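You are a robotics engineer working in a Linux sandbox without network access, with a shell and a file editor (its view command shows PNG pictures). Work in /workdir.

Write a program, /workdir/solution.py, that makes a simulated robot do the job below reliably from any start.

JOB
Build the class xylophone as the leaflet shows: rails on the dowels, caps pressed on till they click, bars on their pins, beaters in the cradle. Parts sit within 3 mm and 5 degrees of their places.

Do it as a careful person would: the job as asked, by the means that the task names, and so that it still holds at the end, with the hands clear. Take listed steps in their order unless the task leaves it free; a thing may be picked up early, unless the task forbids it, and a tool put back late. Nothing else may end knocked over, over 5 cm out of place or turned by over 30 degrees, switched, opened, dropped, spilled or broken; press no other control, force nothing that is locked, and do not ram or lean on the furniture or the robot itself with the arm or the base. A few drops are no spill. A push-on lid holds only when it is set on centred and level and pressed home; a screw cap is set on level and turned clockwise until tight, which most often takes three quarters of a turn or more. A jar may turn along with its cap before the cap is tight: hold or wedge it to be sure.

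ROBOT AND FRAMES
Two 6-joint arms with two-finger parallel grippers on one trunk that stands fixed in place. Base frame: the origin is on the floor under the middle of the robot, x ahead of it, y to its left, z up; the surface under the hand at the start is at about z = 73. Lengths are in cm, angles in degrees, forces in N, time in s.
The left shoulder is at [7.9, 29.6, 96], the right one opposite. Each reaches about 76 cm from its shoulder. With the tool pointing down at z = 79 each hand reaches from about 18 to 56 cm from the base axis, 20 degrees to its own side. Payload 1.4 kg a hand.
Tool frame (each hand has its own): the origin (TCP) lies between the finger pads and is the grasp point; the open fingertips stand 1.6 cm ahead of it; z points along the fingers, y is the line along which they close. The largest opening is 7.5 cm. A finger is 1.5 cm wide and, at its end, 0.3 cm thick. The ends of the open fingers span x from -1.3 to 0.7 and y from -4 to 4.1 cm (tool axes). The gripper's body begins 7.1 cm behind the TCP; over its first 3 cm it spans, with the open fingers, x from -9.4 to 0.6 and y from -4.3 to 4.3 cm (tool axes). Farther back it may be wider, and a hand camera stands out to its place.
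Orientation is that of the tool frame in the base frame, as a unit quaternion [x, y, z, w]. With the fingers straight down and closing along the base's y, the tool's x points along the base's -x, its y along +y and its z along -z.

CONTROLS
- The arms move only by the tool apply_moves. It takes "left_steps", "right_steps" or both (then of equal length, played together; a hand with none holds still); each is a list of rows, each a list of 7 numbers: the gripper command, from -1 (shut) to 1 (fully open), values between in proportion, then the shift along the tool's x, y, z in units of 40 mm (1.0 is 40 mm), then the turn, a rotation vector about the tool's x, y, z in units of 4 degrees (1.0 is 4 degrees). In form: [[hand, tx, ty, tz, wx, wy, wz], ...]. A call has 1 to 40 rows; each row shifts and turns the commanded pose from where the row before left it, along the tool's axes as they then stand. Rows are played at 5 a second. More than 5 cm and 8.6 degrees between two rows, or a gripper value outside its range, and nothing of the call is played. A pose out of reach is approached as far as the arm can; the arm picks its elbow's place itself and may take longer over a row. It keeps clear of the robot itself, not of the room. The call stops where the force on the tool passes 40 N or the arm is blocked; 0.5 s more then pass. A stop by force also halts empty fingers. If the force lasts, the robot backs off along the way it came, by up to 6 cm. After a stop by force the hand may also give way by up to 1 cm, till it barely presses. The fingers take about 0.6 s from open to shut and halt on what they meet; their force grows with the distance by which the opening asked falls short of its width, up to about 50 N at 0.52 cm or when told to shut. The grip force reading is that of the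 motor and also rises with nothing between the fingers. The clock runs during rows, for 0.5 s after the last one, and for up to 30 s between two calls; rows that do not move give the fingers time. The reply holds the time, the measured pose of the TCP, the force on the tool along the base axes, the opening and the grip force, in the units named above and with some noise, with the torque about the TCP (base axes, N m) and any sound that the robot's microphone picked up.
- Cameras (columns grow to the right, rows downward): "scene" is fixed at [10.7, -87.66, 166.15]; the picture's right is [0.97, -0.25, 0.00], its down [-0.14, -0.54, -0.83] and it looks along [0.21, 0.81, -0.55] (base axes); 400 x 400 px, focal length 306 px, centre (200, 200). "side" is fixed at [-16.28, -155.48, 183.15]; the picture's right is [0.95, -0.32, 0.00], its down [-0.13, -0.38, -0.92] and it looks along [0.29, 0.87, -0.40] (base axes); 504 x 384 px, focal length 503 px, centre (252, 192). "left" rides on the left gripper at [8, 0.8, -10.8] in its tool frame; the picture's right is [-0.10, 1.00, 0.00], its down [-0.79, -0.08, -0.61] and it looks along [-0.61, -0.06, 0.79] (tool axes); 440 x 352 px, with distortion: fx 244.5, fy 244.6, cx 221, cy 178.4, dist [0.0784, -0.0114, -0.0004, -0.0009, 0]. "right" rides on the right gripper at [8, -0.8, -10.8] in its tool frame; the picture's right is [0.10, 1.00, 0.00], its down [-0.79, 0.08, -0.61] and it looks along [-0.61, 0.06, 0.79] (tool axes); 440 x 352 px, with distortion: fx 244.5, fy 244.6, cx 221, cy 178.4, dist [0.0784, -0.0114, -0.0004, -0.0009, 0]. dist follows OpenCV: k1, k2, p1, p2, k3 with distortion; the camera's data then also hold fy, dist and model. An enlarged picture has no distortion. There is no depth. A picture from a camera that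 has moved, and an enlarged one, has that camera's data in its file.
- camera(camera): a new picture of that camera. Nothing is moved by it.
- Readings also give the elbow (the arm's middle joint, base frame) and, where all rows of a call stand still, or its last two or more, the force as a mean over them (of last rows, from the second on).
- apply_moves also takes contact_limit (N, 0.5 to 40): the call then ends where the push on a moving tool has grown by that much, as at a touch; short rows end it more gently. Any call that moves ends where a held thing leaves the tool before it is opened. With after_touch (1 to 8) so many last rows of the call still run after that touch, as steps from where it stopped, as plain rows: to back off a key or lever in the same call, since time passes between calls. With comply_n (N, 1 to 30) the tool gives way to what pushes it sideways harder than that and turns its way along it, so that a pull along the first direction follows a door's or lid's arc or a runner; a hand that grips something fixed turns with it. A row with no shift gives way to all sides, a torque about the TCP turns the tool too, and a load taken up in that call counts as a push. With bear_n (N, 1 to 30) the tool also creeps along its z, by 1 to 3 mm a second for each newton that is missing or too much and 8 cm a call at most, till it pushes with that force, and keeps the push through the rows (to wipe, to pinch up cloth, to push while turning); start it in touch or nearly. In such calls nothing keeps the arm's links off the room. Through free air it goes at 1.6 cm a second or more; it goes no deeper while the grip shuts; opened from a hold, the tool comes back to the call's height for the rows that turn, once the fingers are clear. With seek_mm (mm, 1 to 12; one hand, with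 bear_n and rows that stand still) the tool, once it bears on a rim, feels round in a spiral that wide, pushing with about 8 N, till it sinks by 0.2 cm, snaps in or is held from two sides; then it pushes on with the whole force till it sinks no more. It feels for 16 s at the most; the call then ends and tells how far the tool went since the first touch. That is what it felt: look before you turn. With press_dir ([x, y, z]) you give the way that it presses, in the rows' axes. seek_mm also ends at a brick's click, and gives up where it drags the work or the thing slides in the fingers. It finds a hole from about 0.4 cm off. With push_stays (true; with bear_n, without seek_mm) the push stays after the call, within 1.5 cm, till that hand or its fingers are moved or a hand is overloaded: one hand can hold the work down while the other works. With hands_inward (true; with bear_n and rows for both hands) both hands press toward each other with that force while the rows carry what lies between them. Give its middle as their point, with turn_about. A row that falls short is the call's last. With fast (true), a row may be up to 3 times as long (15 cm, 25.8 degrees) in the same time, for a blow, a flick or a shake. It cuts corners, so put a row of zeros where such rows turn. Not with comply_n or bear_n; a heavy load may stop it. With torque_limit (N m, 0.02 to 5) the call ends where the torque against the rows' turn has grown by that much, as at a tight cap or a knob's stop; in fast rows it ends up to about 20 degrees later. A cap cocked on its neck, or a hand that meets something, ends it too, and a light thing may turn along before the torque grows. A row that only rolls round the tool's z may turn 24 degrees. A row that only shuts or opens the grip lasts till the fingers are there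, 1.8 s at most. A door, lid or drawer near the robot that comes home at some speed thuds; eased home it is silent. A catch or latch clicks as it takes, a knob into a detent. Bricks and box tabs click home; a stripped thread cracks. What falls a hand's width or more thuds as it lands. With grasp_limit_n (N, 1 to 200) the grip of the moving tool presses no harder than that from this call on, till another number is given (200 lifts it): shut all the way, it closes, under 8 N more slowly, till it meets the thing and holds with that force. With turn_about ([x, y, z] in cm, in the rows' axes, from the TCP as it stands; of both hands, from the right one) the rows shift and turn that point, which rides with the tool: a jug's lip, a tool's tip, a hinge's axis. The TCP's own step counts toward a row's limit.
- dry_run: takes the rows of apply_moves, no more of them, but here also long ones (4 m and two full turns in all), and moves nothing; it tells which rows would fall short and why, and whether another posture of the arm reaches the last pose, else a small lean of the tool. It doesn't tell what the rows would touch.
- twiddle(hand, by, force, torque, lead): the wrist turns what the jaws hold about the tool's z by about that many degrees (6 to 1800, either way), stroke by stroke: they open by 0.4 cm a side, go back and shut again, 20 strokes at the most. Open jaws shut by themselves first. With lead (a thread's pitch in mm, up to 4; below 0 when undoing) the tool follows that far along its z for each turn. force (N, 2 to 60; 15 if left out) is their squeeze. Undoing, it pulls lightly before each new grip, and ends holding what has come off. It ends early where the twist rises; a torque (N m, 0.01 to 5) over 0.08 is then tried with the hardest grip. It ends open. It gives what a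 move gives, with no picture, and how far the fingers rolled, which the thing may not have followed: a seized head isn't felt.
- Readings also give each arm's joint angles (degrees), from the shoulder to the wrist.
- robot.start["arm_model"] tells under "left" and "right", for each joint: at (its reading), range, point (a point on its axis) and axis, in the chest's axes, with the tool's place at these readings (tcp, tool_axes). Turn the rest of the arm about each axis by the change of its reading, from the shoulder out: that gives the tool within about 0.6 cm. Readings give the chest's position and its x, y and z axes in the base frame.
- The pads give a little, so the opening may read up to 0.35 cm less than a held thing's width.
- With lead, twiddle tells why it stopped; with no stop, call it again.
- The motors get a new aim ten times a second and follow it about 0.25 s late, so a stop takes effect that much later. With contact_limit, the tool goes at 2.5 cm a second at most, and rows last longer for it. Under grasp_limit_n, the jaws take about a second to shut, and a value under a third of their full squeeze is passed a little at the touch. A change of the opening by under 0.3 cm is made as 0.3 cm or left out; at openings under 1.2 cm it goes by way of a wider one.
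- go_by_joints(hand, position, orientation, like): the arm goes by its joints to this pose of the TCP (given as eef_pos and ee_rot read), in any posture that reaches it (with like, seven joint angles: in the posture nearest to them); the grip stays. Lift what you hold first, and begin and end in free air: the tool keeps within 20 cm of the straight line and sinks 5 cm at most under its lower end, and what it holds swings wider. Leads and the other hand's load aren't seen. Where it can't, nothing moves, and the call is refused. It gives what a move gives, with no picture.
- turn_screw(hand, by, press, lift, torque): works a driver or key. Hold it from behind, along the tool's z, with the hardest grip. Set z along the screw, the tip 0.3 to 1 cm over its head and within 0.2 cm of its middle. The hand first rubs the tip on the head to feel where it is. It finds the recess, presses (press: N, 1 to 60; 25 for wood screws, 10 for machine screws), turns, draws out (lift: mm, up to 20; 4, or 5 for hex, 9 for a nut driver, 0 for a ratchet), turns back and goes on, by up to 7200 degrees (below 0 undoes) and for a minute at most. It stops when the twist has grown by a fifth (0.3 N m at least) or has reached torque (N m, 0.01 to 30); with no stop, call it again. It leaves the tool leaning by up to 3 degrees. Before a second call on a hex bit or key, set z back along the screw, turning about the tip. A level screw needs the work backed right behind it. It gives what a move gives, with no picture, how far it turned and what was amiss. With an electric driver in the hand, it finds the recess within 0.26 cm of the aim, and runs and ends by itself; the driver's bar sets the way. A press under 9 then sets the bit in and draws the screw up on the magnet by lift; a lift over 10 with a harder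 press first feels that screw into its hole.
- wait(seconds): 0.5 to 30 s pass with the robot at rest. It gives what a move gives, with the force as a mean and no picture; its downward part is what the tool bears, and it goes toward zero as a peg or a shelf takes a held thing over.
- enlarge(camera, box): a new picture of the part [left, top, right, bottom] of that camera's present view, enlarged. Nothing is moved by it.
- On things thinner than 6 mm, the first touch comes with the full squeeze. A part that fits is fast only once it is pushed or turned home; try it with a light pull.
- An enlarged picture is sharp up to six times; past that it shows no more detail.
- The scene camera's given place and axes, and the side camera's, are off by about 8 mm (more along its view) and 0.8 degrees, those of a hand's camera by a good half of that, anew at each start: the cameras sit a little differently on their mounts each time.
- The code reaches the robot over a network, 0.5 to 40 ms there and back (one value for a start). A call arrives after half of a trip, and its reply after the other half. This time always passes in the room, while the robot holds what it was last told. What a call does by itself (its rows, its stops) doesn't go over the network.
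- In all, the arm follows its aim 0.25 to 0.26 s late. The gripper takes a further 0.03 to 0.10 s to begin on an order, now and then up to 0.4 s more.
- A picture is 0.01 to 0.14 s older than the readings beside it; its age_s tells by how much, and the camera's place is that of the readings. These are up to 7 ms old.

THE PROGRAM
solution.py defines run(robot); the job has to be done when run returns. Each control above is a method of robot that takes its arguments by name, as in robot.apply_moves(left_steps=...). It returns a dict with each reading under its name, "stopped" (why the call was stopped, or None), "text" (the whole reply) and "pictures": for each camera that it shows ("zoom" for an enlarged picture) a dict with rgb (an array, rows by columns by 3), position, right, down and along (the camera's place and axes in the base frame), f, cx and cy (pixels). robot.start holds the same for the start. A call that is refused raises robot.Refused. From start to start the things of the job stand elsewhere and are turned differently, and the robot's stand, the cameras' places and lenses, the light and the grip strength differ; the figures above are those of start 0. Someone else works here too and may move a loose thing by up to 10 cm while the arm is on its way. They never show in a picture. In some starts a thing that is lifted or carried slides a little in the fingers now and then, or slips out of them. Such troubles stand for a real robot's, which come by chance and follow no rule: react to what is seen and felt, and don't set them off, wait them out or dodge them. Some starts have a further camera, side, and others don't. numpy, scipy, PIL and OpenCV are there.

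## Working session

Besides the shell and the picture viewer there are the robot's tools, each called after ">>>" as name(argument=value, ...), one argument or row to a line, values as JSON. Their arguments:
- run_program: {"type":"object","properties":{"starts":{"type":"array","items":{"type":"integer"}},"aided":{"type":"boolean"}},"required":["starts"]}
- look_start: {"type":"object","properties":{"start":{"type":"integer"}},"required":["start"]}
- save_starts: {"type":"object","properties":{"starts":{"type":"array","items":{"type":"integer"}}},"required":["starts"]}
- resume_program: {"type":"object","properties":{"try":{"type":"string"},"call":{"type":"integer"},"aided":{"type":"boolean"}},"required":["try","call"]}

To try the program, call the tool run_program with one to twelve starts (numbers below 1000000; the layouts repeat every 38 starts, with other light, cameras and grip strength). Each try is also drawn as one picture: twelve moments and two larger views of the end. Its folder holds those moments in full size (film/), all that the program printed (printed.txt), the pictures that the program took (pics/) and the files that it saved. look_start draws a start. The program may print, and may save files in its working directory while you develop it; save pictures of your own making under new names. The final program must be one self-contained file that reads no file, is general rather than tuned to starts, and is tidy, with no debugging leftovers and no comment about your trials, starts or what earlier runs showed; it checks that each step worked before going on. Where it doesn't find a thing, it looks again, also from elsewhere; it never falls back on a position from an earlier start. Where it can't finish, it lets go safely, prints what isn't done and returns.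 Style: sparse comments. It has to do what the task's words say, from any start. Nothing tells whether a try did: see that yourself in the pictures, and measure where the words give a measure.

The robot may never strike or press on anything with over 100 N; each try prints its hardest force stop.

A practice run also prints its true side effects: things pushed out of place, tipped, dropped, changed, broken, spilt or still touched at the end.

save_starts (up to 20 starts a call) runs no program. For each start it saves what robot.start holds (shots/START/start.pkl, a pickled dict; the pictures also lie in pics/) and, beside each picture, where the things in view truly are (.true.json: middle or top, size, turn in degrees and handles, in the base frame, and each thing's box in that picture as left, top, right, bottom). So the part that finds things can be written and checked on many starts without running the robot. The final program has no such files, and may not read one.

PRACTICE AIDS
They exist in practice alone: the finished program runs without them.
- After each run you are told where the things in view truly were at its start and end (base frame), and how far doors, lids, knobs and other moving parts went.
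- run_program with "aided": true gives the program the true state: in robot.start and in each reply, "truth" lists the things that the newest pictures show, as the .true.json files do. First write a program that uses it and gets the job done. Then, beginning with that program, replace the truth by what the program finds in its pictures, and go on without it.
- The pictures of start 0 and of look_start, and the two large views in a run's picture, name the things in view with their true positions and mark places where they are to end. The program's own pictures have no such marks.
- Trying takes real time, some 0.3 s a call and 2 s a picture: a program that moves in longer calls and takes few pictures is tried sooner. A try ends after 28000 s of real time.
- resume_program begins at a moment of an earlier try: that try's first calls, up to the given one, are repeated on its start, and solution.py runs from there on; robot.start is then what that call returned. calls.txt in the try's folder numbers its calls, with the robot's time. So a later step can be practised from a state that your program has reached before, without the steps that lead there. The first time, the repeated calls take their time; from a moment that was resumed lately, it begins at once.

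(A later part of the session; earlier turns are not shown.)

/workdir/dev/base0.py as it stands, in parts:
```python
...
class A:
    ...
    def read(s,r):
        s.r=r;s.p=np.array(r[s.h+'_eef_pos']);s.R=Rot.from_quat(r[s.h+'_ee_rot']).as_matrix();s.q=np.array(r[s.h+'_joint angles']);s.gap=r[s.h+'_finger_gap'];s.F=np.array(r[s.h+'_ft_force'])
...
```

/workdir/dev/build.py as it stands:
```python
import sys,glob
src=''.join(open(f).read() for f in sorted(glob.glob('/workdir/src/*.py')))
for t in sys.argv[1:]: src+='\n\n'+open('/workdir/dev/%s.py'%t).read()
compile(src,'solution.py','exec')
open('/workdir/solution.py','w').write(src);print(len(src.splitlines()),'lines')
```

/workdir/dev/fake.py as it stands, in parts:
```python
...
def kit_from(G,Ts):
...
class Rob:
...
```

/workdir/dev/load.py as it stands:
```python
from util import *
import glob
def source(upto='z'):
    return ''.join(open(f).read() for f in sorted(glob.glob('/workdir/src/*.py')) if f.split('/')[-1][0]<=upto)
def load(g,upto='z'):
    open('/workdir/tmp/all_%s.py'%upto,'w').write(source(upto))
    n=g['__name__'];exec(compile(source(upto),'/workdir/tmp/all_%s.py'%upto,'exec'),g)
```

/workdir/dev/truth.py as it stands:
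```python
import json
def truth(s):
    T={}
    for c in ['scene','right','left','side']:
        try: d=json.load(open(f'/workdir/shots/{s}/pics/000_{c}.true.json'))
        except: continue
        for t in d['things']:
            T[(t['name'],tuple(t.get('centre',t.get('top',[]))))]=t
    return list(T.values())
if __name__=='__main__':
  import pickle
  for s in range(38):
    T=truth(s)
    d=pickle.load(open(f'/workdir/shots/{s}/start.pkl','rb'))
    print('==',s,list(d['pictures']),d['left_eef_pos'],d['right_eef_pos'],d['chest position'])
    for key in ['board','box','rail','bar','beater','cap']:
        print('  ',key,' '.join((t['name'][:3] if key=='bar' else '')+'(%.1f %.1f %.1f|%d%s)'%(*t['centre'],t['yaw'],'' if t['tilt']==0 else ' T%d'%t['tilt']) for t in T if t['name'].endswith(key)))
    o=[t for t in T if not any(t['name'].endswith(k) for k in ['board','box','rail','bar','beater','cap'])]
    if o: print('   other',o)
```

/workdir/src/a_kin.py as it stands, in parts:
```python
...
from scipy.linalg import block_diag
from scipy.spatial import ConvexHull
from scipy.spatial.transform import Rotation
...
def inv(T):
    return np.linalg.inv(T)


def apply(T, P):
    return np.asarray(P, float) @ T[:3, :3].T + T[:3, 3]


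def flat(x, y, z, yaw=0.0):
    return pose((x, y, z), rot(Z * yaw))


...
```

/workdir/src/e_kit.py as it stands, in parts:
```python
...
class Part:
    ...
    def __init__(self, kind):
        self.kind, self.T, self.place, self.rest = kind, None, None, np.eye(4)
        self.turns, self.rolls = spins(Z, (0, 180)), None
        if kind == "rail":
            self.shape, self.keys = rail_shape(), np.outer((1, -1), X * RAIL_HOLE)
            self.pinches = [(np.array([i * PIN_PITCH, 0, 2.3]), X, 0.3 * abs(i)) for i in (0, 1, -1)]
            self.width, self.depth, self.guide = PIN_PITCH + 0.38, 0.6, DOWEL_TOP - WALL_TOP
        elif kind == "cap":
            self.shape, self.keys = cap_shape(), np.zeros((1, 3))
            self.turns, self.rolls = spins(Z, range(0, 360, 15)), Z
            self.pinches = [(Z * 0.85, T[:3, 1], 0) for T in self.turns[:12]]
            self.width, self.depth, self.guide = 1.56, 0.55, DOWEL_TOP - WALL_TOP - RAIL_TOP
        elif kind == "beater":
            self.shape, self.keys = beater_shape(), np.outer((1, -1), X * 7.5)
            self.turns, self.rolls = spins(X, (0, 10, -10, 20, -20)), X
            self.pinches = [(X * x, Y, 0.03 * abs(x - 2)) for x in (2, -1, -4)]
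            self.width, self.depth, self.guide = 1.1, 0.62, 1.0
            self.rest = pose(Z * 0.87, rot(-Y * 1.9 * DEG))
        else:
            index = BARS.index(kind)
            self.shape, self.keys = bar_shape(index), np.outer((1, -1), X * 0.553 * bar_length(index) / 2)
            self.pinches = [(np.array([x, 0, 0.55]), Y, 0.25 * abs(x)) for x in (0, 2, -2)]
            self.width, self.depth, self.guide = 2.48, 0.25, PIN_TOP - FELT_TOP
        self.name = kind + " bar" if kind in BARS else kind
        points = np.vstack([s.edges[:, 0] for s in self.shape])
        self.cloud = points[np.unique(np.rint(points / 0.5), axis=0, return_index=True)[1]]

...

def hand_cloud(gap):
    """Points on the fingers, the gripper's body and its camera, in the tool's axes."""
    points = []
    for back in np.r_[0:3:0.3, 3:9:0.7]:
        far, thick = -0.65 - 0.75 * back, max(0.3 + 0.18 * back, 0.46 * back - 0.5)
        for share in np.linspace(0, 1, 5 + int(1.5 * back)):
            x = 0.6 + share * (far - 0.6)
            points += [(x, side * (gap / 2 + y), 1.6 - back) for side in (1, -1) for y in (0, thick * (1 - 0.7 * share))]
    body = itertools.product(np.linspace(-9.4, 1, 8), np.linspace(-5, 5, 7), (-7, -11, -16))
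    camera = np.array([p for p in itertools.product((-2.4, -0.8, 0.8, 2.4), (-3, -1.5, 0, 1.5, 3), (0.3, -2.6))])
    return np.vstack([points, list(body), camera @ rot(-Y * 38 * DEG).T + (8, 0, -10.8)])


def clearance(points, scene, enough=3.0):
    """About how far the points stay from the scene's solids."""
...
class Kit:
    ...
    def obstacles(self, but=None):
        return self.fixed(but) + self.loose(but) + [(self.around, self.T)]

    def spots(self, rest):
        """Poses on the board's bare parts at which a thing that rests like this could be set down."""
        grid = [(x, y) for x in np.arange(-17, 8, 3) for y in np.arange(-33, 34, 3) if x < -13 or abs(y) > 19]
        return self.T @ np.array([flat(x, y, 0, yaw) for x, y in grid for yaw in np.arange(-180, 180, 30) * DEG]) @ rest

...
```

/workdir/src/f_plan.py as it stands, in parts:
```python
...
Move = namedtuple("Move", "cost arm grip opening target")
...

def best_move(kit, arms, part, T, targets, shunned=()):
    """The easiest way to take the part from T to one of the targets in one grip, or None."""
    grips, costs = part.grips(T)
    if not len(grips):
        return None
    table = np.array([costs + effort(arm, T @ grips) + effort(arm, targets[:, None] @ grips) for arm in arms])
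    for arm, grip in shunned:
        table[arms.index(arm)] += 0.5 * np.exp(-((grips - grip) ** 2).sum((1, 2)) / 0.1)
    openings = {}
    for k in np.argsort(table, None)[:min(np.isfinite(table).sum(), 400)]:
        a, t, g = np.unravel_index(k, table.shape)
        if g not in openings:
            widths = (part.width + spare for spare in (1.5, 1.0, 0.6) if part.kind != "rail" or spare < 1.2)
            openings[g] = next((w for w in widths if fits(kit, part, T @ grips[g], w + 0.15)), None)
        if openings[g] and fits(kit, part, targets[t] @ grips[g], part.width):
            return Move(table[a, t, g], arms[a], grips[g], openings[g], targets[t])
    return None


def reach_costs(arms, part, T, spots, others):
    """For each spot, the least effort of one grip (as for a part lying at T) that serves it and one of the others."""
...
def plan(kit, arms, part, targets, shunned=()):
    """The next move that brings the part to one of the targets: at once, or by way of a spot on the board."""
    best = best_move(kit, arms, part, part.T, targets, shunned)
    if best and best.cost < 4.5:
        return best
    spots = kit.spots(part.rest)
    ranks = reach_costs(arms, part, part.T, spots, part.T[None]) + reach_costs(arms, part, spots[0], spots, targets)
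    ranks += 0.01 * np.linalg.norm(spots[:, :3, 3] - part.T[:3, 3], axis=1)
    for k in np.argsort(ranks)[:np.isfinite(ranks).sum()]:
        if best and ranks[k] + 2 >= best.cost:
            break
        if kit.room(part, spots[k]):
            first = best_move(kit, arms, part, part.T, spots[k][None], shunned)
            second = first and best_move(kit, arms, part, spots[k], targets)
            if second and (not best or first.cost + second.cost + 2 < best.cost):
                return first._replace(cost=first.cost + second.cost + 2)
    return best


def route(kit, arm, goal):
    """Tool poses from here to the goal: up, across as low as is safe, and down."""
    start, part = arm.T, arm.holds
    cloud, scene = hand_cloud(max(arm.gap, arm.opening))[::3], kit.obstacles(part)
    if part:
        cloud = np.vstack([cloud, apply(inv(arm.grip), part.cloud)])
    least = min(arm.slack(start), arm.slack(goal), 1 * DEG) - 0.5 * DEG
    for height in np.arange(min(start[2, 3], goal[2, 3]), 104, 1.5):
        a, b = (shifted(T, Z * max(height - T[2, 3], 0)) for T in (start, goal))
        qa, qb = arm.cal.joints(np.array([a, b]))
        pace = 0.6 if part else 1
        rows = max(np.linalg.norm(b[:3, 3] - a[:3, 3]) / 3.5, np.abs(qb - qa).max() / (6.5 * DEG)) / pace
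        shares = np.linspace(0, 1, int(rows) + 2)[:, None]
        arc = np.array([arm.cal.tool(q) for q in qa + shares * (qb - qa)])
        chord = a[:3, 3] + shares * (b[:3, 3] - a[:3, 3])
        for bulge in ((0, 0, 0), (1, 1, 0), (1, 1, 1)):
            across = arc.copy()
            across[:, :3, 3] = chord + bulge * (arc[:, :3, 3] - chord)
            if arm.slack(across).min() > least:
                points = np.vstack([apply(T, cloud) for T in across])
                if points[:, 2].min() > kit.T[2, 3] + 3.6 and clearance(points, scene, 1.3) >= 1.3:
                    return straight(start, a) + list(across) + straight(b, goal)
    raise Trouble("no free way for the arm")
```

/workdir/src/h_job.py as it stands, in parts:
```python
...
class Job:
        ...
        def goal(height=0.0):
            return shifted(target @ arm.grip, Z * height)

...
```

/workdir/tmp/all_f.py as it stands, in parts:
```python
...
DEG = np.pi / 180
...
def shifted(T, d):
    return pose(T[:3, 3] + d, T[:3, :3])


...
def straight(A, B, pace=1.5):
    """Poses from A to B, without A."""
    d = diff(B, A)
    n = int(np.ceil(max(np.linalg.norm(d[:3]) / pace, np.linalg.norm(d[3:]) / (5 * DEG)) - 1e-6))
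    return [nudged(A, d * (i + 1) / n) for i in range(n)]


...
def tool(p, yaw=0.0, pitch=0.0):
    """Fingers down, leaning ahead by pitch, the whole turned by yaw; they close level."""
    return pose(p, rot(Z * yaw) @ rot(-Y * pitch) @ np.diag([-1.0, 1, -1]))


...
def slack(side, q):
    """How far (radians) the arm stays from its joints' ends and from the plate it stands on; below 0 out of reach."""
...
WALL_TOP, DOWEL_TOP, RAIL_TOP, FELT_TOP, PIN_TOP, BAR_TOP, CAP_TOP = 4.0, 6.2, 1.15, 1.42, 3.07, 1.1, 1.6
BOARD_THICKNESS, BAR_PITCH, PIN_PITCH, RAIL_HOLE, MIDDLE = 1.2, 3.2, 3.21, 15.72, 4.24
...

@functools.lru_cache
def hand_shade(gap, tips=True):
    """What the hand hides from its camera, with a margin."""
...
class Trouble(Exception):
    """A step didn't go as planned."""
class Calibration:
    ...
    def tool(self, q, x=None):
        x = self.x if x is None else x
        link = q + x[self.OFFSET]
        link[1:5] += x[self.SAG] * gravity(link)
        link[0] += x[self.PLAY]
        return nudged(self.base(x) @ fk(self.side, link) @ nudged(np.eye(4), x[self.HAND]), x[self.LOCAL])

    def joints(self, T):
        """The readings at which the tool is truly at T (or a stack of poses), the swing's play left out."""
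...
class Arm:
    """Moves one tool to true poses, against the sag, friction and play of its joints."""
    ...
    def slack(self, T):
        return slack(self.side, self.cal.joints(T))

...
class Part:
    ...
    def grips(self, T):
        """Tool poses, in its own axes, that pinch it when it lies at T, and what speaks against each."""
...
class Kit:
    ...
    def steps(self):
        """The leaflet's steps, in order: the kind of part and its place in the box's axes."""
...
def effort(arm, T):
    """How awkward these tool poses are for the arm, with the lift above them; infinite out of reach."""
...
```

View /workdir/tmp/m.png

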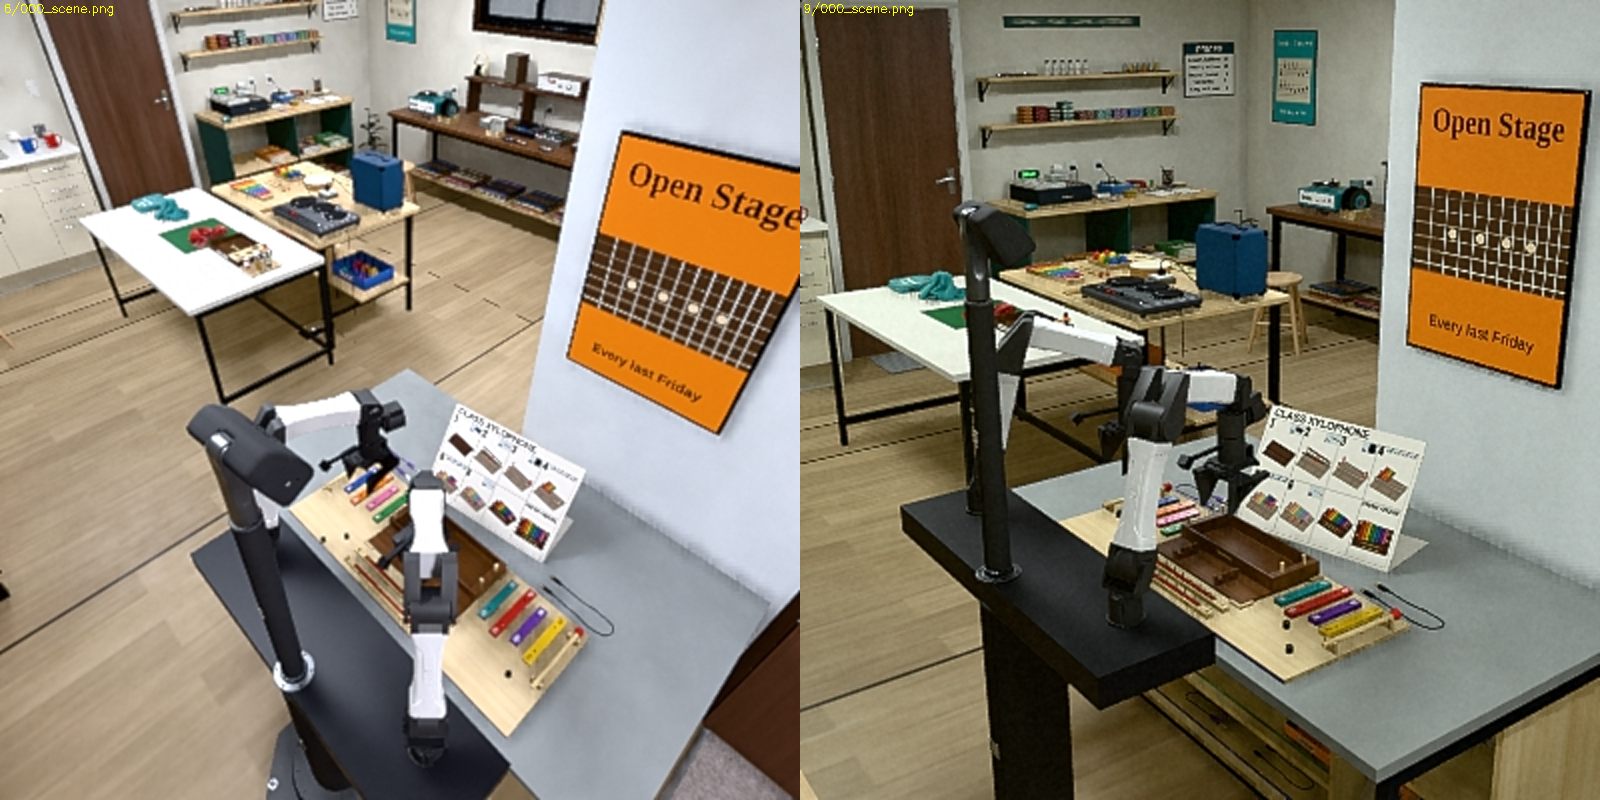

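```bash
cd /workdir; cat > dev/t25.py <<'E'
from fake import *
load(globals(),'f')
np.set_printoptions(precision=2,suppress=True,linewidth=200)
k=int(sys.argv[1])
kit=kit_from(globals(),truth(k));r=Rob(k);arms=[Arm(r,h) for h in('left','right')]
kind,place=next(kit.steps())
for p in kit.parts[:2]:
    tg=kit.T@place@p.turns
    G,c=p.grips(p.T)
    for a in arms:
        e1=effort(a,p.T@G);e2=effort(a,tg[:,None]@G).min(0)
        print(a.hand,p.T[:3,3],np.isfinite(e1).sum(),np.isfinite(e2).sum(),np.isfinite(e1+e2).sum())
        for g in range(len(G)):
            T=p.T@G[g]
            if T[0,0]<0 and abs(np.arcsin(-T[2,0]))<21*DEG and c[g]==0:
                print('   pitch %.0f'%(np.arcsin(-T[2,0])/DEG),e1[g].round(2),e2[g].round(2),a.cal.joints(T)/DEG,a.slack(T)*7,[ (a.cal.joints(t@G[g])/DEG).round() for t in tg if (t@G[g])[0,0]<0])
E
timeout 60 python3 dev/t25.py 6
```

```text
left [25.3  4.  74.2] 30 46 0
   pitch -20 0.55 inf [-41.34  46.4    3.95  54.51  13.09 -39.58] 3.5041430540023697 [array([-25.,  83., -77., 101.,   7., -21.])]
   pitch -15 0.37 inf [-42.7   42.52   8.83  49.33  10.13 -41.71] 3.0979907923284173 [array([-26.,  82., -77.,  98.,   6., -22.])]
   pitch -10 0.25 inf [-44.2   38.89  13.49  44.34   6.97 -43.76] 2.585736957343883 [array([-26.,  81., -77.,  94.,   4., -22.])]
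   pitch -5 0.18 inf [-45.85  35.53  17.93  39.51   3.59 -45.74] 1.9713467190836127 [array([-27.,  81., -77.,  90.,   2., -23.])]
   pitch -0 0.27 inf [-47.65  32.45  22.17  34.83  -0.   -47.65] 1.2594636956052199 [array([-27.,  80., -77.,  86.,  -0., -24.])]
   pitch 5 0.79 inf [-49.6   29.54  26.14  30.5   -3.82 -49.5 ] 0.5603854898972571 [array([-28.,  79., -77.,  82.,  -2., -24.])]
   pitch 10 inf inf [-51.71  26.96  29.89  26.31  -7.85 -51.28] -0.22574269829121363 [array([-29.,  78., -77.,  78.,  -4., -25.])]
   pitch 15 inf 0.79 [-53.95  24.76  33.41  22.25 -12.11 -53.  ] -1.0932883932449613 [array([-30.,  64., -47.,  59.,  -7., -25.])]
   pitch 20 inf 0.31 [-56.33  22.96  36.7   18.29 -16.58 -54.67] -2.036092215822478 [array([-30.,  57., -33.,  47.,  -9., -25.])]
right [25.3  4.  74.2] 24 30 0
   pitch -20 0.55 inf [ 49.01  57.   -17.23  63.14 -15.    47.23] 3.0376194147091944 [array([ 31.,  84., -77.,  99., -11.,  33.])]
   pitch -15 0.37 inf [ 50.35  53.04 -11.69  57.8  -11.52  49.37] 3.1828322280254753 [array([ 31.,  83., -77.,  96.,  -9.,  34.])]
   pitch -10 0.25 inf [51.82 49.44 -6.61 52.8  -7.86 51.39] 2.6721118096074292 [array([ 32.,  82., -77.,  92.,  -6.,  35.])]
   pitch -5 0.18 inf [53.41 46.18 -1.9  48.09 -4.02 53.31] 2.059021681365408 [array([ 33.,  81., -77.,  89.,  -3.,  36.])]
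   pitch -0 0.22 inf [55.12 43.28  2.46 43.62 -0.   55.12] 1.348135349595637 [array([ 34.,  80., -77.,  85.,  -0.,  37.])]
   pitch 5 0.7 inf [56.95 40.59  6.45 39.57  4.2  56.85] 0.6496322452922101 [array([ 35.,  80., -77.,  82.,   3.,  38.])]
   pitch 10 inf inf [58.88 38.25 10.14 35.72  8.57 58.49] -0.13629273644848183 [array([ 36.,  79., -77.,  79.,   6.,  39.])]
   pitch 15 inf inf [60.9  36.28 13.54 32.06 13.1  60.05] -1.0039730715386384 [array([ 37.,  79., -77.,  75.,  10.,  39.])]
   pitch 20 inf inf [63.01 34.68 16.66 28.57 17.79 61.54] -1.9471722895101777 [array([ 38.,  79., -77.,  72.,  13.,  39.])]
left [29.3  4.  74.2] 29 46 0
   pitch -20 0.55 inf [-37.77  52.32  -7.69  60.96  12.12 -36.06] 3.304062246204258 [array([-25.,  83., -77., 101.,   7., -21.])]
   pitch -15 0.37 inf [-38.94  48.09  -1.88  55.07   9.38 -37.97] 4.023098551376925 [array([-26.,  82., -77.,  98.,   6., -22.])]
   pitch -10 0.25 inf [-40.23  44.14   3.61  49.39   6.45 -39.79] 4.431470331881215 [array([-26.,  81., -77.,  94.,   4., -22.])]
   pitch -5 0.18 inf [-41.64  40.49   8.81  43.87   3.33 -41.53] 3.310755359295289 [array([-27.,  81., -77.,  90.,   2., -23.])]
   pitch -0 0.12 inf [-43.19  37.15  13.76  38.51  -0.   -43.19] 2.2426320327724554 [array([-27.,  80., -77.,  86.,  -0., -24.])]
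   pitch 5 0.23 inf [-44.86  33.98  18.4   33.45  -3.53 -44.75] 1.2344319507835735 [array([-28.,  79., -77.,  82.,  -2., -24.])]
   pitch 10 1.1 inf [-46.67  31.13  22.81  28.51  -7.27 -46.23] 0.29373257807084485 [array([-29.,  78., -77.,  78.,  -4., -25.])]
   pitch 15 inf 0.79 [-48.6   28.65  26.99  23.64 -11.22 -47.61] -0.5727897603328209 [array([-30.,  64., -47.,  59.,  -7., -25.])]
   pitch 20 inf 0.31 [-50.65  26.57  30.93  18.82 -15.37 -48.89] -1.3589786245613844 [array([-30.,  57., -33.,  47.,  -9., -25.])]
right [29.3  4.  74.2] 27 30 0
   pitch -20 0.71 inf [ 45.38  64.17 -31.53  71.14 -14.12  43.6 ] 2.059399173861079 [array([ 31.,  84., -77.,  99., -11.,  33.])]
   pitch -15 0.37 inf [ 46.58  59.35 -24.12  64.61 -10.86  45.58] 2.8570441548096 [array([ 31.,  83., -77.,  96.,  -9.,  34.])]
   pitch -10 0.25 inf [ 47.88  55.1  -17.58  58.61  -7.42  47.45] 3.590283967854852 [array([ 32.,  82., -77.,  92.,  -6.,  35.])]
   pitch -5 0.18 inf [ 49.3   51.3  -11.69  53.    -3.8   49.19] 3.294715858666226 [array([ 33.,  81., -77.,  89.,  -3.,  36.])]
   pitch -0 0.12 inf [50.83 47.93 -6.31 47.7  -0.   50.83] 2.2252513703563217 [array([ 34.,  80., -77.,  85.,  -0.,  37.])]
   pitch 5 0.24 inf [52.46 44.82 -1.4  42.83  3.97 52.36] 1.2153279684171316 [array([ 35.,  80., -77.,  82.,   3.,  38.])]
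   pitch 10 1.13 inf [54.19 42.1   3.12 38.17  8.12 53.78] 0.272835649965554 [array([ 36.,  79., -77.,  79.,   6.,  39.])]
   pitch 15 inf inf [56.01 39.75  7.31 33.68 12.42 55.09] -0.5953544531834432 [array([ 37.,  79., -77.,  75.,  10.,  39.])]
   pitch 20 inf inf [57.91 37.79 11.18 29.33 16.88 56.29] -1.3828908143685759 [array([ 38.,  79., -77.,  72.,  13.,  39.])]
```

```bash
cd /workdir; python3 - <<'E'
s=open('src/e_kit.py').read()
i=s.index('    def spots(self, rest):')
s=s[:i]+'''    def spots(self, part, rest):
        """Poses at which the part, resting like this, can be set down: on the bare board, or a rail across the box."""
        grid = itertools.product(np.arange(-17, 8, 3), np.arange(-33, 34, 3), np.arange(-180, 180, 30) * DEG)
        spots = np.array([flat(x, y, 0, yaw) for x, y, yaw in grid]) @ rest
        points = np.einsum("nij,kj->nki", spots[:, :2, :3], part.cloud[::3]) + spots[:, None, :2, 3]
        edge = 0.8 if part.kind == "rail" else 2.0
        free = (np.abs(points - (-4.3, 0)) < (16.5 - edge, 38 - edge)).all((1, 2))
        free &= (np.abs(points) > (12.3, 18.3)).any(2).all(1)
        spots, points = spots[free], points[free]
        others = [apply(inv(self.T) @ p.T, p.cloud)[:, :2] for p in self.parts if p.T is not None and p is not part]
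        spots = spots[cKDTree(np.vstack(others)).query(points, distance_upper_bound=2)[0].min(1) > 1.5]
        if part.kind == "rail":
            spots = np.vstack([spots, flat(MIDDLE, 0, WALL_TOP, 90 * DEG) @ part.turns])
        return self.T @ spots
'''
s=s.replace("X, 0.3 * abs(i)) for i in (0, 1, -1)]","X, 0.3 * i * i) for i in (0, 1, -1, 2, -2)]")
open('src/e_kit.py','w').write(s)
s=open('src/a_kin.py').read()
s=s.replace("import ConvexHull","import ConvexHull, cKDTree")
open('src/a_kin.py','w').write(s)
s=open('src/f_plan.py').read()
i=s.index('    spots = kit.spots(part.rest)');j=s.index('def route')
s=s[:i]+'''    spots = kit.spots(part, part.rest)
    if not len(spots):
        return best
    ranks = reach_costs(arms, part, part.T, spots, part.T[None]) + reach_costs(arms, part, spots[0], spots, targets)
    ranks += 0.01 * np.linalg.norm(spots[:, :3, 3] - part.T[:3, 3], axis=1)
    for k in np.argsort(ranks)[:min(np.isfinite(ranks).sum(), 12)]:
        if best and ranks[k] + 2 >= best.cost:
            break
        first = best_move(kit, arms, part, part.T, spots[k][None], shunned)
        second = first and best_move(kit, arms, part, spots[k], targets)
        if second and (not best or first.cost + second.cost + 2 < best.cost):
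            best = first._replace(cost=first.cost + second.cost + 2)
    return best


'''+s[j:]
open('src/f_plan.py','w').write(s)
E
(timeout 250 python3 -u dev/fake.py 6 9 10 8 2 17 0 1 3 > tmp/f1.txt 2>&1 &  timeout 250 python3 -u dev/fake.py 4 5 7 11 12 14 15 16 18 > tmp/f2.txt 2>&1; wait); cat tmp/f1.txt tmp/f2.txt
```

```text
6 [43.9  4. ] 6s rai:l10/2.5 rai:l0/0.5 cap:l10/0.1 cap:r10/0.1 cap:l5/0.2 cap? red:r10/2.2> red:l10/0.1 ora:l10/0.1 yel:r29/2.1 gre:l10/0.1 tea:r14/0.8 blu:l14/0.3 pur:r10/0.1 pin:l25/1.6 bea:l10/0.1 bea:r11/2.2> bea:r11/0.1
9 [48.9 -6. ] 8s rai:r25/1.3 rai:r9/0.2 cap:l25/1.1 cap:r14/0.3 cap:l10/0.1 cap:r10/0.1 red:r29/2.4 ora:l20/1.1 yel:r20/1.1 gre:l10/2.7> gre:r20/0.6 tea:r14/0.8 blu:l10/2.3> blu:r14/0.3 pur:r10/0.1 pin:l10/2.2> pin:r10/0.1 bea:l9/0.1 bea:r4/1.2
10 [38.9 -1. ] 3s rai:r5/1.2 rai:l0/0.4 cap:l10/0.1 cap:r10/0.1 cap? cap? red:r25/1.2 ora:l10/0.1 yel:r10/0.1 gre:l10/0.1 tea:r10/0.6 blu:l14/0.3 pur:r10/0.1 pin:l25/1.9 bea:l10/0.1 bea:r11/2.3> bea:r6/0.2
8 [43.9 -1. ] 83s rai:r10/3.2 rai:r4/0.8 cap:l10/0.1 cap:r9/0.1 cap FAIL cap FAIL red:r29/2.5 ora:l10/0.1 yel:r20/0.8 gre:l14/0.3 tea:r14/0.8 blu:l25/1.1 pur:r10/0.1 pin:r20/1.1 bea:l10/0.1 bea:r11/2.2> bea:r11/0.1
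2 [53.9 -1. ] 8s rai:r35/4.0 rai:r24/1.1 cap:l29/1.9 cap:r25/1.1 cap:l10/0.1 cap:r14/0.3 red:r10/3.2> red:l20/1.1 ora:l25/1.5 yel:r35/4.2 gre:l10/4.6> gre:l29/2.4 tea:r29/2.3 blu:l10/3.7> blu:r25/1.6 pur:r20/1.1 pin:l10/3.1> pin:r20/1.0 bea:l9/0.1 bea:r11/2.2> bea:r11/0.1
17 [ 48.9 -16. ] 4s rai:r14/0.6 rai:r4/0.1 cap:r29/2.2 cap:r14/0.6 cap? cap? red:r20/0.6 ora:r20/0.6 yel:r14/0.3 gre:r29/2.5NOWAY tea:r14/0.8 blu:l14/2.3> blu:r10/0.1 pur:r10/0.1 pin:r35/3.3NOWAY bea:l14/0.6 bea:r4/0.5
0 [43.9 -1. ] 6s rai:r10/3.2 rai:r0/1.9 cap:l10/0.1 cap:r10/0.1 cap:l10/0.1 cap:r9/0.1 red:r29/2.5 ora:l10/0.1 yel:r20/0.8 gre:l14/0.3 tea:r14/0.8 blu:l25/1.1 pur:r10/0.1 pin:l35/3.5 bea:l10/0.1 bea:r11/2.2> bea:r11/0.1
1 [ 53.9 -11. ] 5s rai:r29/2.2 rai:r14/0.3 cap:l34/3.7 cap:r19/0.9 cap:l19/0.6 cap? red:r29/2.7 ora:l35/3.5 yel:r25/1.6 gre:l10/3.2> gre:r20/1.1 tea:r20/1.1 blu:l10/2.7> blu:r20/0.6 pur:r20/0.6 pin:l14/2.6> pin:r14/0.4 bea:l14/0.5 bea:r9/1.1
3 [43.9 -6. ] 6s rai:r10/1.5 rai:r0/0.4 cap:l14/0.3 cap:r10/0.1 cap:l10/0.1 cap:r0/0.2 red:r20/1.1 ora:l14/0.3 yel:r14/0.3 gre:l25/1.9 tea:r10/0.6 blu:l29/3.0 pur:r10/0.1 pin:l10/2.2> pin:r10/0.1 bea:l10/0.1 bea:r-4/1.4
4 [ 43.9 -11. ] 4s rai:r5/0.8 rai:r0/0.4 cap:l19/0.6 cap:r10/0.1 cap? cap? red:r14/0.3 ora:l20/0.6 yel:r10/0.1 gre:r29/2.5 tea:r10/0.6 blu:l10/2.2> blu:r10/0.1 pur:r5/0.1 pin:r35/3.6 bea:l9/0.1 bea:r0/0.7
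5 [43.9  4. ] 5s rai:l10/2.5 rai:l0/0.5 cap:l10/0.1 cap:r10/0.1 cap:l10/0.1 cap:r10/0.1 red:r10/2.2> red:l10/0.1 ora:l10/0.1 yel:r29/2.1 gre:l10/0.1 tea:r20/0.6 blu:l14/0.3 pur:r10/0.1 pin:l-10/2.6> pin:r10/0.1 bea:l10/0.1 bea:r11/2.2> bea:r11/0.1
7 [53.9 -6. ] 130s rai:r29/3.1 rai:r19/0.6 cap:l35/2.8 cap:r25/1.1 cap:l14/0.3 cap FAIL red:r10/3.7> red:l25/1.6 ora:l29/2.4 yel:r29/2.4 gre:l14/3.9> gre:r25/1.7 tea:r25/1.3 blu:l10/3.2> blu:r20/1.1 pur:r20/0.6 pin:l10/2.8NOWAY> pin:r20/0.6 bea:l9/0.3 bea:r11/2.3> bea:r11/0.1
11 [48.9 -1. ] 105s rai:r29/2.2 rai:r9/0.6 cap:l19/0.6 cap:r14/0.3 cap:l30/1.9 cap FAIL red:r10/2.3> red:l14/0.3 ora:l14/0.4 yel:r29/2.1 gre:l29/2.4 tea:r20/1.1 blu:l29/2.5 pur:r14/0.3 pin:r29/2.9NOWAY bea:l10/0.1 bea:r11/2.2> bea:r11/0.1
12 [43.9 -1. ] 4s rai:r10/3.3 rai:r4/0.8 cap:l10/0.1 cap:r10/0.1 cap? cap? red:r29/2.5 ora:l10/0.1 yel:r20/0.8 gre:l14/0.3 tea:r14/0.8 blu:l25/1.1 pur:r10/0.1 pin:l35/3.5 bea:l10/0.1 bea:r11/2.2> bea:r11/0.1
```

```bash
cd /workdir; ps aux | grep fake | head -3; timeout 60 python3 dev/truth.py > tmp/truth.txt; grep -E "^==|cap" tmp/truth.txt | awk '{ if ($1=="==") printf "%s: ", $2; else print }' | cut -c1-150; cat tmp/f2.txt | tail -4 | cut -c1-200
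```

```text
agent     3234  0.0  0.0   4320  2652 ?        S    22:32   0:00 grep fake
0:    cap (30.7 23.9 75.0|81) (29.4 27.0 75.0|-72) (28.0 -26.1 75.0|169) (33.0 -37.4 75.0|25)
1:    cap (45.1 25.3 75.0|-124) (34.5 10.5 75.0|-150) (31.4 -27.6 73.8|-102)
2:    cap (37.2 19.8 75.0|145) (42.4 24.8 75.0|105) (44.4 -35.1 75.0|-9) (47.5 -32.0 75.0|-96)
3:    cap (29.1 27.0 75.0|144) (37.7 29.4 75.0|-103) (25.7 -30.7 75.0|47) (34.7 -38.6 75.0|-180)
4:    cap (24.7 15.4 75.0|-40) (36.9 25.6 75.0|-146)
5:    cap (37.1 30.8 75.0|127) (32.1 42.8 75.0|-178) (29.2 -30.6 75.0|-4) (34.4 -27.3 75.0|-3)
6:    cap (29.7 26.1 75.0|5) (23.4 -16.3 75.0|7) (33.6 -30.4 75.0|11)
7:    cap (41.4 19.3 75.0|-45) (36.9 20.1 75.0|-86) (32.2 -21.6 73.8|-80) (40.8 -41.4 75.0|67)
8:    cap (30.3 35.2 75.0|80) (21.5 6.4 73.8|99) (22.2 -18.6 73.8|75) (28.8 -27.0 75.0|66)
9:    cap (41.6 29.9 75.0|-52) (42.4 20.0 75.0|-72) (40.4 -34.6 75.0|-43) (35.0 -41.8 75.0|180)
10:    cap (30.3 33.5 75.0|170) (31.0 -36.8 75.0|-164)
11:    cap (27.2 -3.1 73.8|-178) (33.1 32.9 75.0|3) (35.8 -31.8 75.0|87) (28.5 -25.9 75.0|-168)
12:    cap (31.9 37.5 75.0|-96) (31.5 -27.0 75.0|-114)
13:    cap (32.1 20.6 75.0|-45) (31.2 24.5 75.0|10) (29.0 -31.5 75.0|54) (29.5 -35.7 75.0|66)
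14:    cap (46.0 15.3 75.0|109) (39.2 23.6 75.0|115) (44.4 -37.9 75.0|-35) (64.3 -50.2 73.8|153)
15:    cap (33.6 14.4 75.0|-132) (41.5 14.0 75.0|145) (35.7 -42.5 75.0|-158) (41.1 -25.7 75.0|-167)
16:    cap (45.7 18.6 75.0|143) (33.7 -36.7 75.0|-23)
17:    cap (26.5 -32.9 73.8|-82) (34.9 -41.8 75.0|-91)
18:    cap (37.8 24.1 75.0|122) (38.9 30.6 75.0|113) (33.0 -27.4 75.0|-56) (57.0 -50.1 73.8|30)
19:    cap (47.7 24.2 75.0|164) (37.8 20.9 75.0|-88) (44.4 -46.6 75.0|142) (67.9 -42.2 73.8|140 T88)
20:    cap (33.7 34.7 75.0|-178) (32.2 -20.3 75.0|-60) (49.5 -32.8 75.0|-155)
21:    cap (26.3 14.4 75.0|-156) (22.1 -6.8 73.8|126) (39.9 -45.6 75.0|125) (52.6 -59.9 73.8|-85)
22:    cap (45.1 18.0 75.0|92) (31.1 13.6 75.0|149) (34.8 -38.1 75.0|50) (29.2 -26.1 75.0|-71)
23:    cap (32.9 22.7 75.0|-91) (29.2 15.7 75.0|-163) (35.1 -47.8 75.0|-68) (38.4 -45.3 75.0|179)
24:    cap (35.2 -28.5 75.0|-91) (33.9 -17.9 75.0|109)
25:    cap (34.1 22.9 75.0|-82) (26.2 22.0 73.8|102) (40.7 -31.1 75.0|10) (41.8 -26.0 75.0|48)
26:    cap (34.5 12.7 75.0|125) (21.6 -13.8 73.8|112) (36.6 -46.4 75.0|-139)
27:    cap (46.9 17.0 75.0|-103) (70.0 18.5 73.8|118 T88) (45.4 -42.4 75.0|53) (33.9 -32.0 75.0|71)
28:    cap (36.1 -47.9 75.0|11) (29.4 -39.6 75.0|-34)
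29:    cap (31.7 28.4 75.0|-9) (37.9 16.0 75.0|132) (24.7 -9.3 75.0|-12) (29.1 -37.0 75.0|36)
30:    cap (65.8 21.5 75.0|64) (39.8 -47.1 75.0|-111) (58.7 -55.0 73.8|-117)
31:    cap (38.2 29.9 75.0|159) (37.5 23.7 75.0|142) (40.6 -38.3 75.0|-144) (36.6 -43.1 75.0|-165)
32:    cap (41.7 19.8 75.0|71) (34.6 8.4 75.0|-46) (48.9 -41.6 75.0|-12) (37.8 -33.2 75.0|-38)
33:    cap (32.3 20.7 75.0|-63) (30.5 -29.1 75.0|13)
34:    cap (38.0 13.9 75.0|112) (37.8 -45.0 75.0|23)
35:    cap (39.1 17.5 75.0|139) (33.8 14.0 75.0|-153) (35.3 -41.1 75.0|-5) (61.0 -41.7 75.0|102)
36:    cap (33.5 14.2 75.0|69) (49.2 19.7 75.0|18) (34.7 -29.6 75.0|-118) (62.3 -38.4 73.8|57)
37:    cap (48.3 48.4 73.8|-164) (45.7 33.3 75.0|-163) (44.9 -20.2 75.0|-159) (52.1 -16.4 75.0|177)
5 [43.9  4. ] 5s rai:l10/2.5 rai:l0/0.5 cap:l10/0.1 cap:r10/0.1 cap:l10/0.1 cap:r10/0.1 red:r10/2.2> red:l10/0.1 ora:l10/0.1 yel:r29/2.1 gre:l10/0.1 tea:r20/0.6 blu:l14/0.3 pur:r10/0.1 pin:l-10/2.6> p
7 [53.9 -6. ] 130s rai:r29/3.1 rai:r19/0.6 cap:l35/2.8 cap:r25/1.1 cap:l14/0.3 cap FAIL red:r10/3.7> red:l25/1.6 ora:l29/2.4 yel:r29/2.4 gre:l14/3.9> gre:r25/1.7 tea:r25/1.3 blu:l10/3.2> blu:r20/1.1 p
11 [48.9 -1. ] 105s rai:r29/2.2 rai:r9/0.6 cap:l19/0.6 cap:r14/0.3 cap:l30/1.9 cap FAIL red:r10/2.3> red:l14/0.3 ora:l14/0.4 yel:r29/2.1 gre:l29/2.4 tea:r20/1.1 blu:l29/2.5 pur:r14/0.3 pin:r29/2.9NOWA
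12 [43.9 -1. ] 4s rai:r10/3.3 rai:r4/0.8 cap:l10/0.1 cap:r10/0.1 cap? cap? red:r29/2.5 ora:l10/0.1 yel:r20/0.8 gre:l14/0.3 tea:r14/0.8 blu:l25/1.1 pur:r10/0.1 pin:l35/3.5 bea:l10/0.1 bea:r11/2.2> bea:
```

```bash
cd /workdir; python3 - <<'E'
s=open('src/e_kit.py').read()
s=s.replace("""            self.pinches = [(Z * 0.85, T[:3, 1], 0) for T in self.turns[:12]]
""","""            self.pinches = [(apply(T, (x, 0, z)), T[:3, 1], cost) for T in self.turns[:12]
                            for x, z, cost in ((0, 0.85, 0), (0.25, 1.25, 1.5), (-0.25, 1.25, 1.5))]
""")
s=s.replace("def hand_cloud(gap):","@functools.lru_cache\ndef hand_cloud(gap):")
open('src/e_kit.py','w').write(s)
s=open('src/f_plan.py').read()
s=s.replace("def best_move(kit, arms, part, T, targets, shunned=()):","def best_move(kit, arms, part, T, targets, openings, shunned=()):")
s=s.replace('''in one grip, or None."""''','''in one grip, or None.

    openings remembers, for each grip at T, how far the fingers have room to open.
    """''')
s=s.replace("    openings = {}\n    for k in np.argsort(table, None)[:min(np.isfinite(table).sum(), 400)]:\n        a, t, g = np.unravel_index(k, table.shape)\n",
"    best, table = table.argmin(1), table.min(1)\n    for k in np.argsort(table, None)[:min(np.isfinite(table).sum(), 300)]:\n        a, g = np.unravel_index(k, table.shape)\n        target = targets[best[a, g]]\n")
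s=s.replace("targets[t] @ grips[g]","target @ grips[g]").replace("Move(table[a, t, g], arms[a], grips[g], openings[g], targets[t])","Move(table[a, g], arms[a], grips[g], openings[g], target)")
s=s.replace("    best = best_move(kit, arms, part, part.T, targets, shunned)","    openings = {}\n    best = best_move(kit, arms, part, part.T, targets, openings, shunned)")
s=s.replace("spots[k][None], shunned)","spots[k][None], openings, shunned)").replace("spots[k], targets)\n        if second","spots[k], targets, {})\n        if second")
i=s.index('def route')
s=s[:i]+'''def raised(arm, T, height):
    """T lifted toward that height, as far as the arm reaches."""
    lifts = np.array([shifted(T, Z * h) for h in np.linspace(0, max(height - T[2, 3], 0), 12)])
    return lifts[np.cumprod(arm.slack(lifts[1:]) > min(arm.slack(T), 1 * DEG)).sum()]


def route(kit, arm, goal):
    """Tool poses from here to the goal: up, across as low as is safe, and down."""
    start, part = arm.T, arm.holds
    cloud, scene = hand_cloud(max(arm.gap, arm.opening))[::3], kit.obstacles(part)
    if part:
        cloud = np.vstack([cloud, apply(inv(arm.grip), part.cloud)])
    least = min(arm.slack(start), arm.slack(goal), 1 * DEG) - 0.5 * DEG
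    for height in np.arange(min(start[2, 3], goal[2, 3]), 104, 1.5):
        a, b = raised(arm, start, height), raised(arm, goal, height)
        qa, qb = arm.cal.joints(np.array([a, b]))
        length = np.linalg.norm(b[:3, 3] - a[:3, 3])
        rows = max(length / 3.5, np.abs(qb - qa).max() / (6.5 * DEG)) / (0.6 if part else 1)
        shares = np.linspace(0, 1, int(rows) + 2)
        arc = np.array([arm.cal.tool(q) for q in qa + np.outer(shares, qb - qa)])
        chord = a[:3, 3] + np.outer(shares, b[:3, 3] - a[:3, 3])
        hump = np.minimum(a[2, 3] + 0.6 * length * shares, b[2, 3] + 0.6 * length * (1 - shares))
        chord[:, 2] = np.maximum(chord[:, 2], np.minimum(hump, height))
        for bulge in ((0, 0, 0), (1, 1, 0), (1, 1, 1)):
            across = arc.copy()
            across[:, :3, 3] = chord + bulge * (arc[:, :3, 3] - chord)
            if arm.slack(across).min() > least:
                points = np.vstack([apply(T, cloud) for T in across])
                if points[:, 2].min() > kit.T[2, 3] + 2.6 and clearance(points, scene, 1.3) >= 1.3:
                    return straight(start, a) + list(across) + straight(b, goal)
    raise Trouble("no free way for the arm")
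'''
open('src/f_plan.py','w').write(s)
E
(timeout 200 python3 -u dev/fake.py 8 17 7 > tmp/f1.txt 2>&1 &  timeout 200 python3 -u dev/fake.py 11 21 26 > tmp/f2.txt 2>&1; wait); cat tmp/f1.txt tmp/f2.txt; python3 dev/build.py dbg x3
```

```text
8 [43.9 -1. ] 29s rai:r10/3.2 rai:r4/0.8 cap:l10/0.1 cap:r9/0.1 cap:l-14/2.7 cap FAIL red:r29/2.5 ora:l10/0.1 yel:r20/0.8 gre:l14/0.3 tea:r14/0.8 blu:l25/1.1 pur:r10/0.1 pin:r20/1.1 bea:l10/0.1 bea:r11/2.2> bea:r11/0.1
17 [ 48.9 -16. ] 5s rai:r14/0.6 rai:r4/0.1 cap:r29/2.2 cap:r14/0.6 cap? cap? red:r20/0.6 ora:r20/0.6 yel:r14/0.3 gre:r29/2.5 tea:r14/0.8 blu:l14/2.3> blu:r10/0.1 pur:r10/0.1 pin:r35/3.3 bea:l14/0.6 bea:r4/0.5
7 [53.9 -6. ] 22s rai:r29/3.1 rai:r19/0.6 cap:l35/2.8 cap:r25/1.1 cap:l14/0.3 cap:r10/1.6 red:r10/3.7> red:l25/1.6 ora:l29/2.4 yel:r29/2.4 gre:l14/3.9> gre:r25/1.7 tea:r25/1.3 blu:l10/3.2> blu:r20/1.1 pur:r20/0.6 pin:l10/2.8> pin:r20/0.6 bea:l9/0.3 bea:r11/2.3> bea:r11/0.1
11 [48.9 -1. ] 35s rai:r29/2.2 rai:r9/0.6 cap:l19/0.6 cap:r14/0.3 cap:l30/1.9 cap:r9/4.8> cap:r10/0.1 red:r10/2.3> red:l14/0.3 ora:l14/0.4 yel:r29/2.1 gre:l29/2.4 tea:r20/1.1 blu:l29/2.5 pur:r14/0.3 pin:r29/2.9 bea:l10/0.1 bea:r11/2.2> bea:r11/0.1
21 [ 43.9 -16. ] 26s rai:r5/0.3 rai:r-4/0.4 cap:l25/1.1 cap:r10/0.1 cap:r20/2.3 cap FAIL red:r10/0.1 ora:l25/1.7 yel:r10/0.1 gre:r14/0.4 tea:r10/0.6 blu:l10/2.2> blu:r10/0.1 pur:r0/0.2 pin:r20/1.1 bea:r0/0.3 bea:l9/0.2
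26 [ 43.9 -16. ] 7s rai:r5/0.3 rai:r-4/0.4 cap:r25/1.1 cap:r10/0.1 cap:l-14/2.5 cap? red:r10/0.1 ora:l25/1.7 yel:r10/0.1 gre:r14/0.4 tea:r10/0.1 blu:l10/2.2> blu:r10/0.1 pur:r10/0.1 pin:r29/3.0 bea:r0/0.3 bea:l9/0.2
1214 lines
```

>>> run_program(
  starts=[44,47],
  aided=true,
)

```text
start 44: the program ran to its end; ended at 188 s after 213 calls; force stops 0; side effects: none; picture: runs/016_start44/film.png
truly, at the start (base frame, cm): pinned felt rail middle [25.3, 4.0, 75.7], turned -90.0 degrees; pinned felt rail middle [29.3, 4.0, 75.7], turned -90.0 degrees; red note bar middle [46.7, -21.6, 74.7], turned -90.0 degrees; orange note bar middle [46.7, 34.5, 74.7], turned -90.0 degrees; yellow note bar middle [46.7, -31.4, 74.7], turned -90.0 degrees; green note bar middle [46.7, 24.7, 74.7], turned -90.0 degrees; teal note bar middle [46.7, -16.7, 74.7], turned -90.0 degrees; blue note bar middle [46.7, 39.4, 74.7], turned -90.0 degrees; purple note bar middle [46.7, -26.5, 74.7], turned -90.0 degrees; pink note bar middle [46.7, 29.6, 74.7], turned -90.0 degrees; xylophone beater middle [44.9, 44.2, 76.1], turned 91.0 degrees; xylophone beater middle [44.8, -36.2, 76.1], turned 91.0 degrees; black dowel cap middle [24.0, 29.8, 75.0], turned 171.0 degrees; black dowel cap middle [29.7, 26.1, 75.0], turned 5.0 degrees; black dowel cap middle [23.4, -16.3, 75.0], turned 7.0 degrees; black dowel cap middle [33.6, -30.4, 75.0], turned 11.0 degrees
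truly, at the end (base frame, cm): pinned felt rail middle [44.0, 3.9, 79.7], turned -86.0 degrees; pinned felt rail middle [52.0, 2.3, 81.0], turned -94.0 degrees; red note bar middle [46.7, -21.6, 74.7], turned -90.0 degrees; orange note bar middle [46.7, 34.5, 74.7], turned -90.0 degrees; yellow note bar middle [46.7, -31.4, 74.7], turned -90.0 degrees; green note bar middle [46.7, 24.7, 74.7], turned -90.0 degrees; teal note bar middle [46.7, -16.7, 74.7], turned -90.0 degrees; blue note bar middle [46.7, 39.4, 74.7], turned -90.0 degrees; purple note bar middle [46.7, -26.5, 74.7], turned -90.0 degrees; pink note bar middle [46.7, 29.6, 74.7], turned -90.0 degrees; xylophone beater middle [44.9, 44.2, 76.1], turned 91.0 degrees; xylophone beater middle [44.8, -36.2, 76.1], turned 91.0 degrees; black dowel cap middle [24.0, 29.8, 75.0], turned 171.0 degrees; black dowel cap middle [53.1, 19.6, 80.2], turned -1.0 degrees; black dowel cap middle [33.6, -30.4, 75.0], turned 11.0 degrees; purple jack plug middle [59.0, 32.2, 73.6], turned -180.0 degrees
rail True t=70 real 65
rail True t=137 real 142
cap True t=188 real 203
Traceback (most recent call last):
  File "solution.py", line 1213, in run
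    ok=job.fit(kind,place);print(kind,ok,'t=%.0f'%STATE['t'],'real %.0f'%(time.time()-t0))
  File "solution.py", line 1113, in fit
    move, part = min((m for m in moves if m[0]), key=lambda m: m[0].cost)
                 ~~~^^^^^^^^^^^^^^^^^^^^^^^^^^^^^^^^^^^^^^^^^^^^^^^^^^^^^
ValueError: min() iterable argument is empty

start 47: the program ran to its end; ended at 127 s after 126 calls; force stops 0; side effects: xylo cap1 is still touched; picture: runs/016_start47/film.png
truly, at the start (base frame, cm): pinned felt rail middle [30.3, -6.0, 75.7], turned -90.0 degrees; pinned felt rail middle [34.3, -6.0, 75.7], turned -90.0 degrees; red note bar middle [51.7, -31.6, 74.7], turned -90.0 degrees; orange note bar middle [51.7, 24.5, 74.7], turned -90.0 degrees; yellow note bar middle [51.7, -41.4, 74.7], turned -90.0 degrees; green note bar middle [51.7, 14.7, 74.7], turned -90.0 degrees; teal note bar middle [51.7, -26.7, 74.7], turned -90.0 degrees; blue note bar middle [51.7, 29.4, 74.7], turned -90.0 degrees; purple note bar middle [51.7, -36.5, 74.7], turned -90.0 degrees; pink note bar middle [51.7, 19.6, 74.7], turned -90.0 degrees; xylophone beater middle [49.9, 34.2, 76.1], turned 91.0 degrees; xylophone beater middle [49.8, -46.2, 76.1], turned 91.0 degrees; black dowel cap middle [41.6, 29.9, 75.0], turned -52.0 degrees; black dowel cap middle [42.4, 20.0, 75.0], turned -72.0 degrees; black dowel cap middle [40.4, -34.6, 75.0], turned -43.0 degrees; black dowel cap middle [35.0, -41.8, 75.0], turned 180.0 degrees
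truly, at the end (base frame, cm): pinned felt rail middle [49.2, -6.0, 79.7], turned -87.0 degrees; pinned felt rail middle [57.2, -6.1, 79.7], turned -94.0 degrees; red note bar middle [51.7, -31.6, 74.7], turned -90.0 degrees; orange note bar middle [51.7, 24.5, 74.7], turned -90.0 degrees; yellow note bar middle [51.7, -41.4, 74.7], turned -90.0 degrees; green note bar middle [51.7, 14.7, 74.7], turned -90.0 degrees; teal note bar middle [51.7, -26.7, 74.7], turned -90.0 degrees; blue note bar middle [51.7, 29.4, 74.7], turned -90.0 degrees; purple note bar middle [51.7, -36.5, 74.7], turned -90.0 degrees; pink note bar middle [51.7, 19.6, 74.7], turned -90.0 degrees; xylophone beater middle [49.9, 34.2, 76.1], turned 91.0 degrees; xylophone beater middle [49.8, -46.2, 76.1], turned 91.0 degrees; black dowel cap middle [41.6, 29.9, 75.0], turned -52.0 degrees; black dowel cap middle [58.1, 9.6, 80.2], turned -149.0 degrees; black dowel cap middle [40.4, -34.6, 75.0], turned -43.0 degrees; black dowel cap middle [35.0, -41.8, 75.0], turned 180.0 degrees
rail True t=44 real 38
rail True t=74 real 67
Traceback (most recent call last):
  File "solution.py", line 1183, in _
    old(s,f,*a);log('     bear',f,s.T[:3,3],'F',s.force,'gap',s.gap,'CLICK' if s.clicked else '')
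    ~~~^^^^^^^^
  File "solution.py", line 686, in bear
    self.play([self.aim + (aim - self.aim) * (i + 1) / 3 for i in range(3)], 2)
    ~~~~~~~~~^^^^^^^^^^^^^^^^^^^^^^^^^^^^^^^^^^^^^^^^^^^^^^^^^^^^^^^^^^^^^^^^^^
  File "solution.py", line 617, in play
    raise Trouble(reply["stopped"] or f"the {self.hand} hand fell short at {reply[short[0]]}")
<run_path>.Trouble: stopped in row 5 (left hand): the arm was blocked; the commanded pose is now the measured one
```

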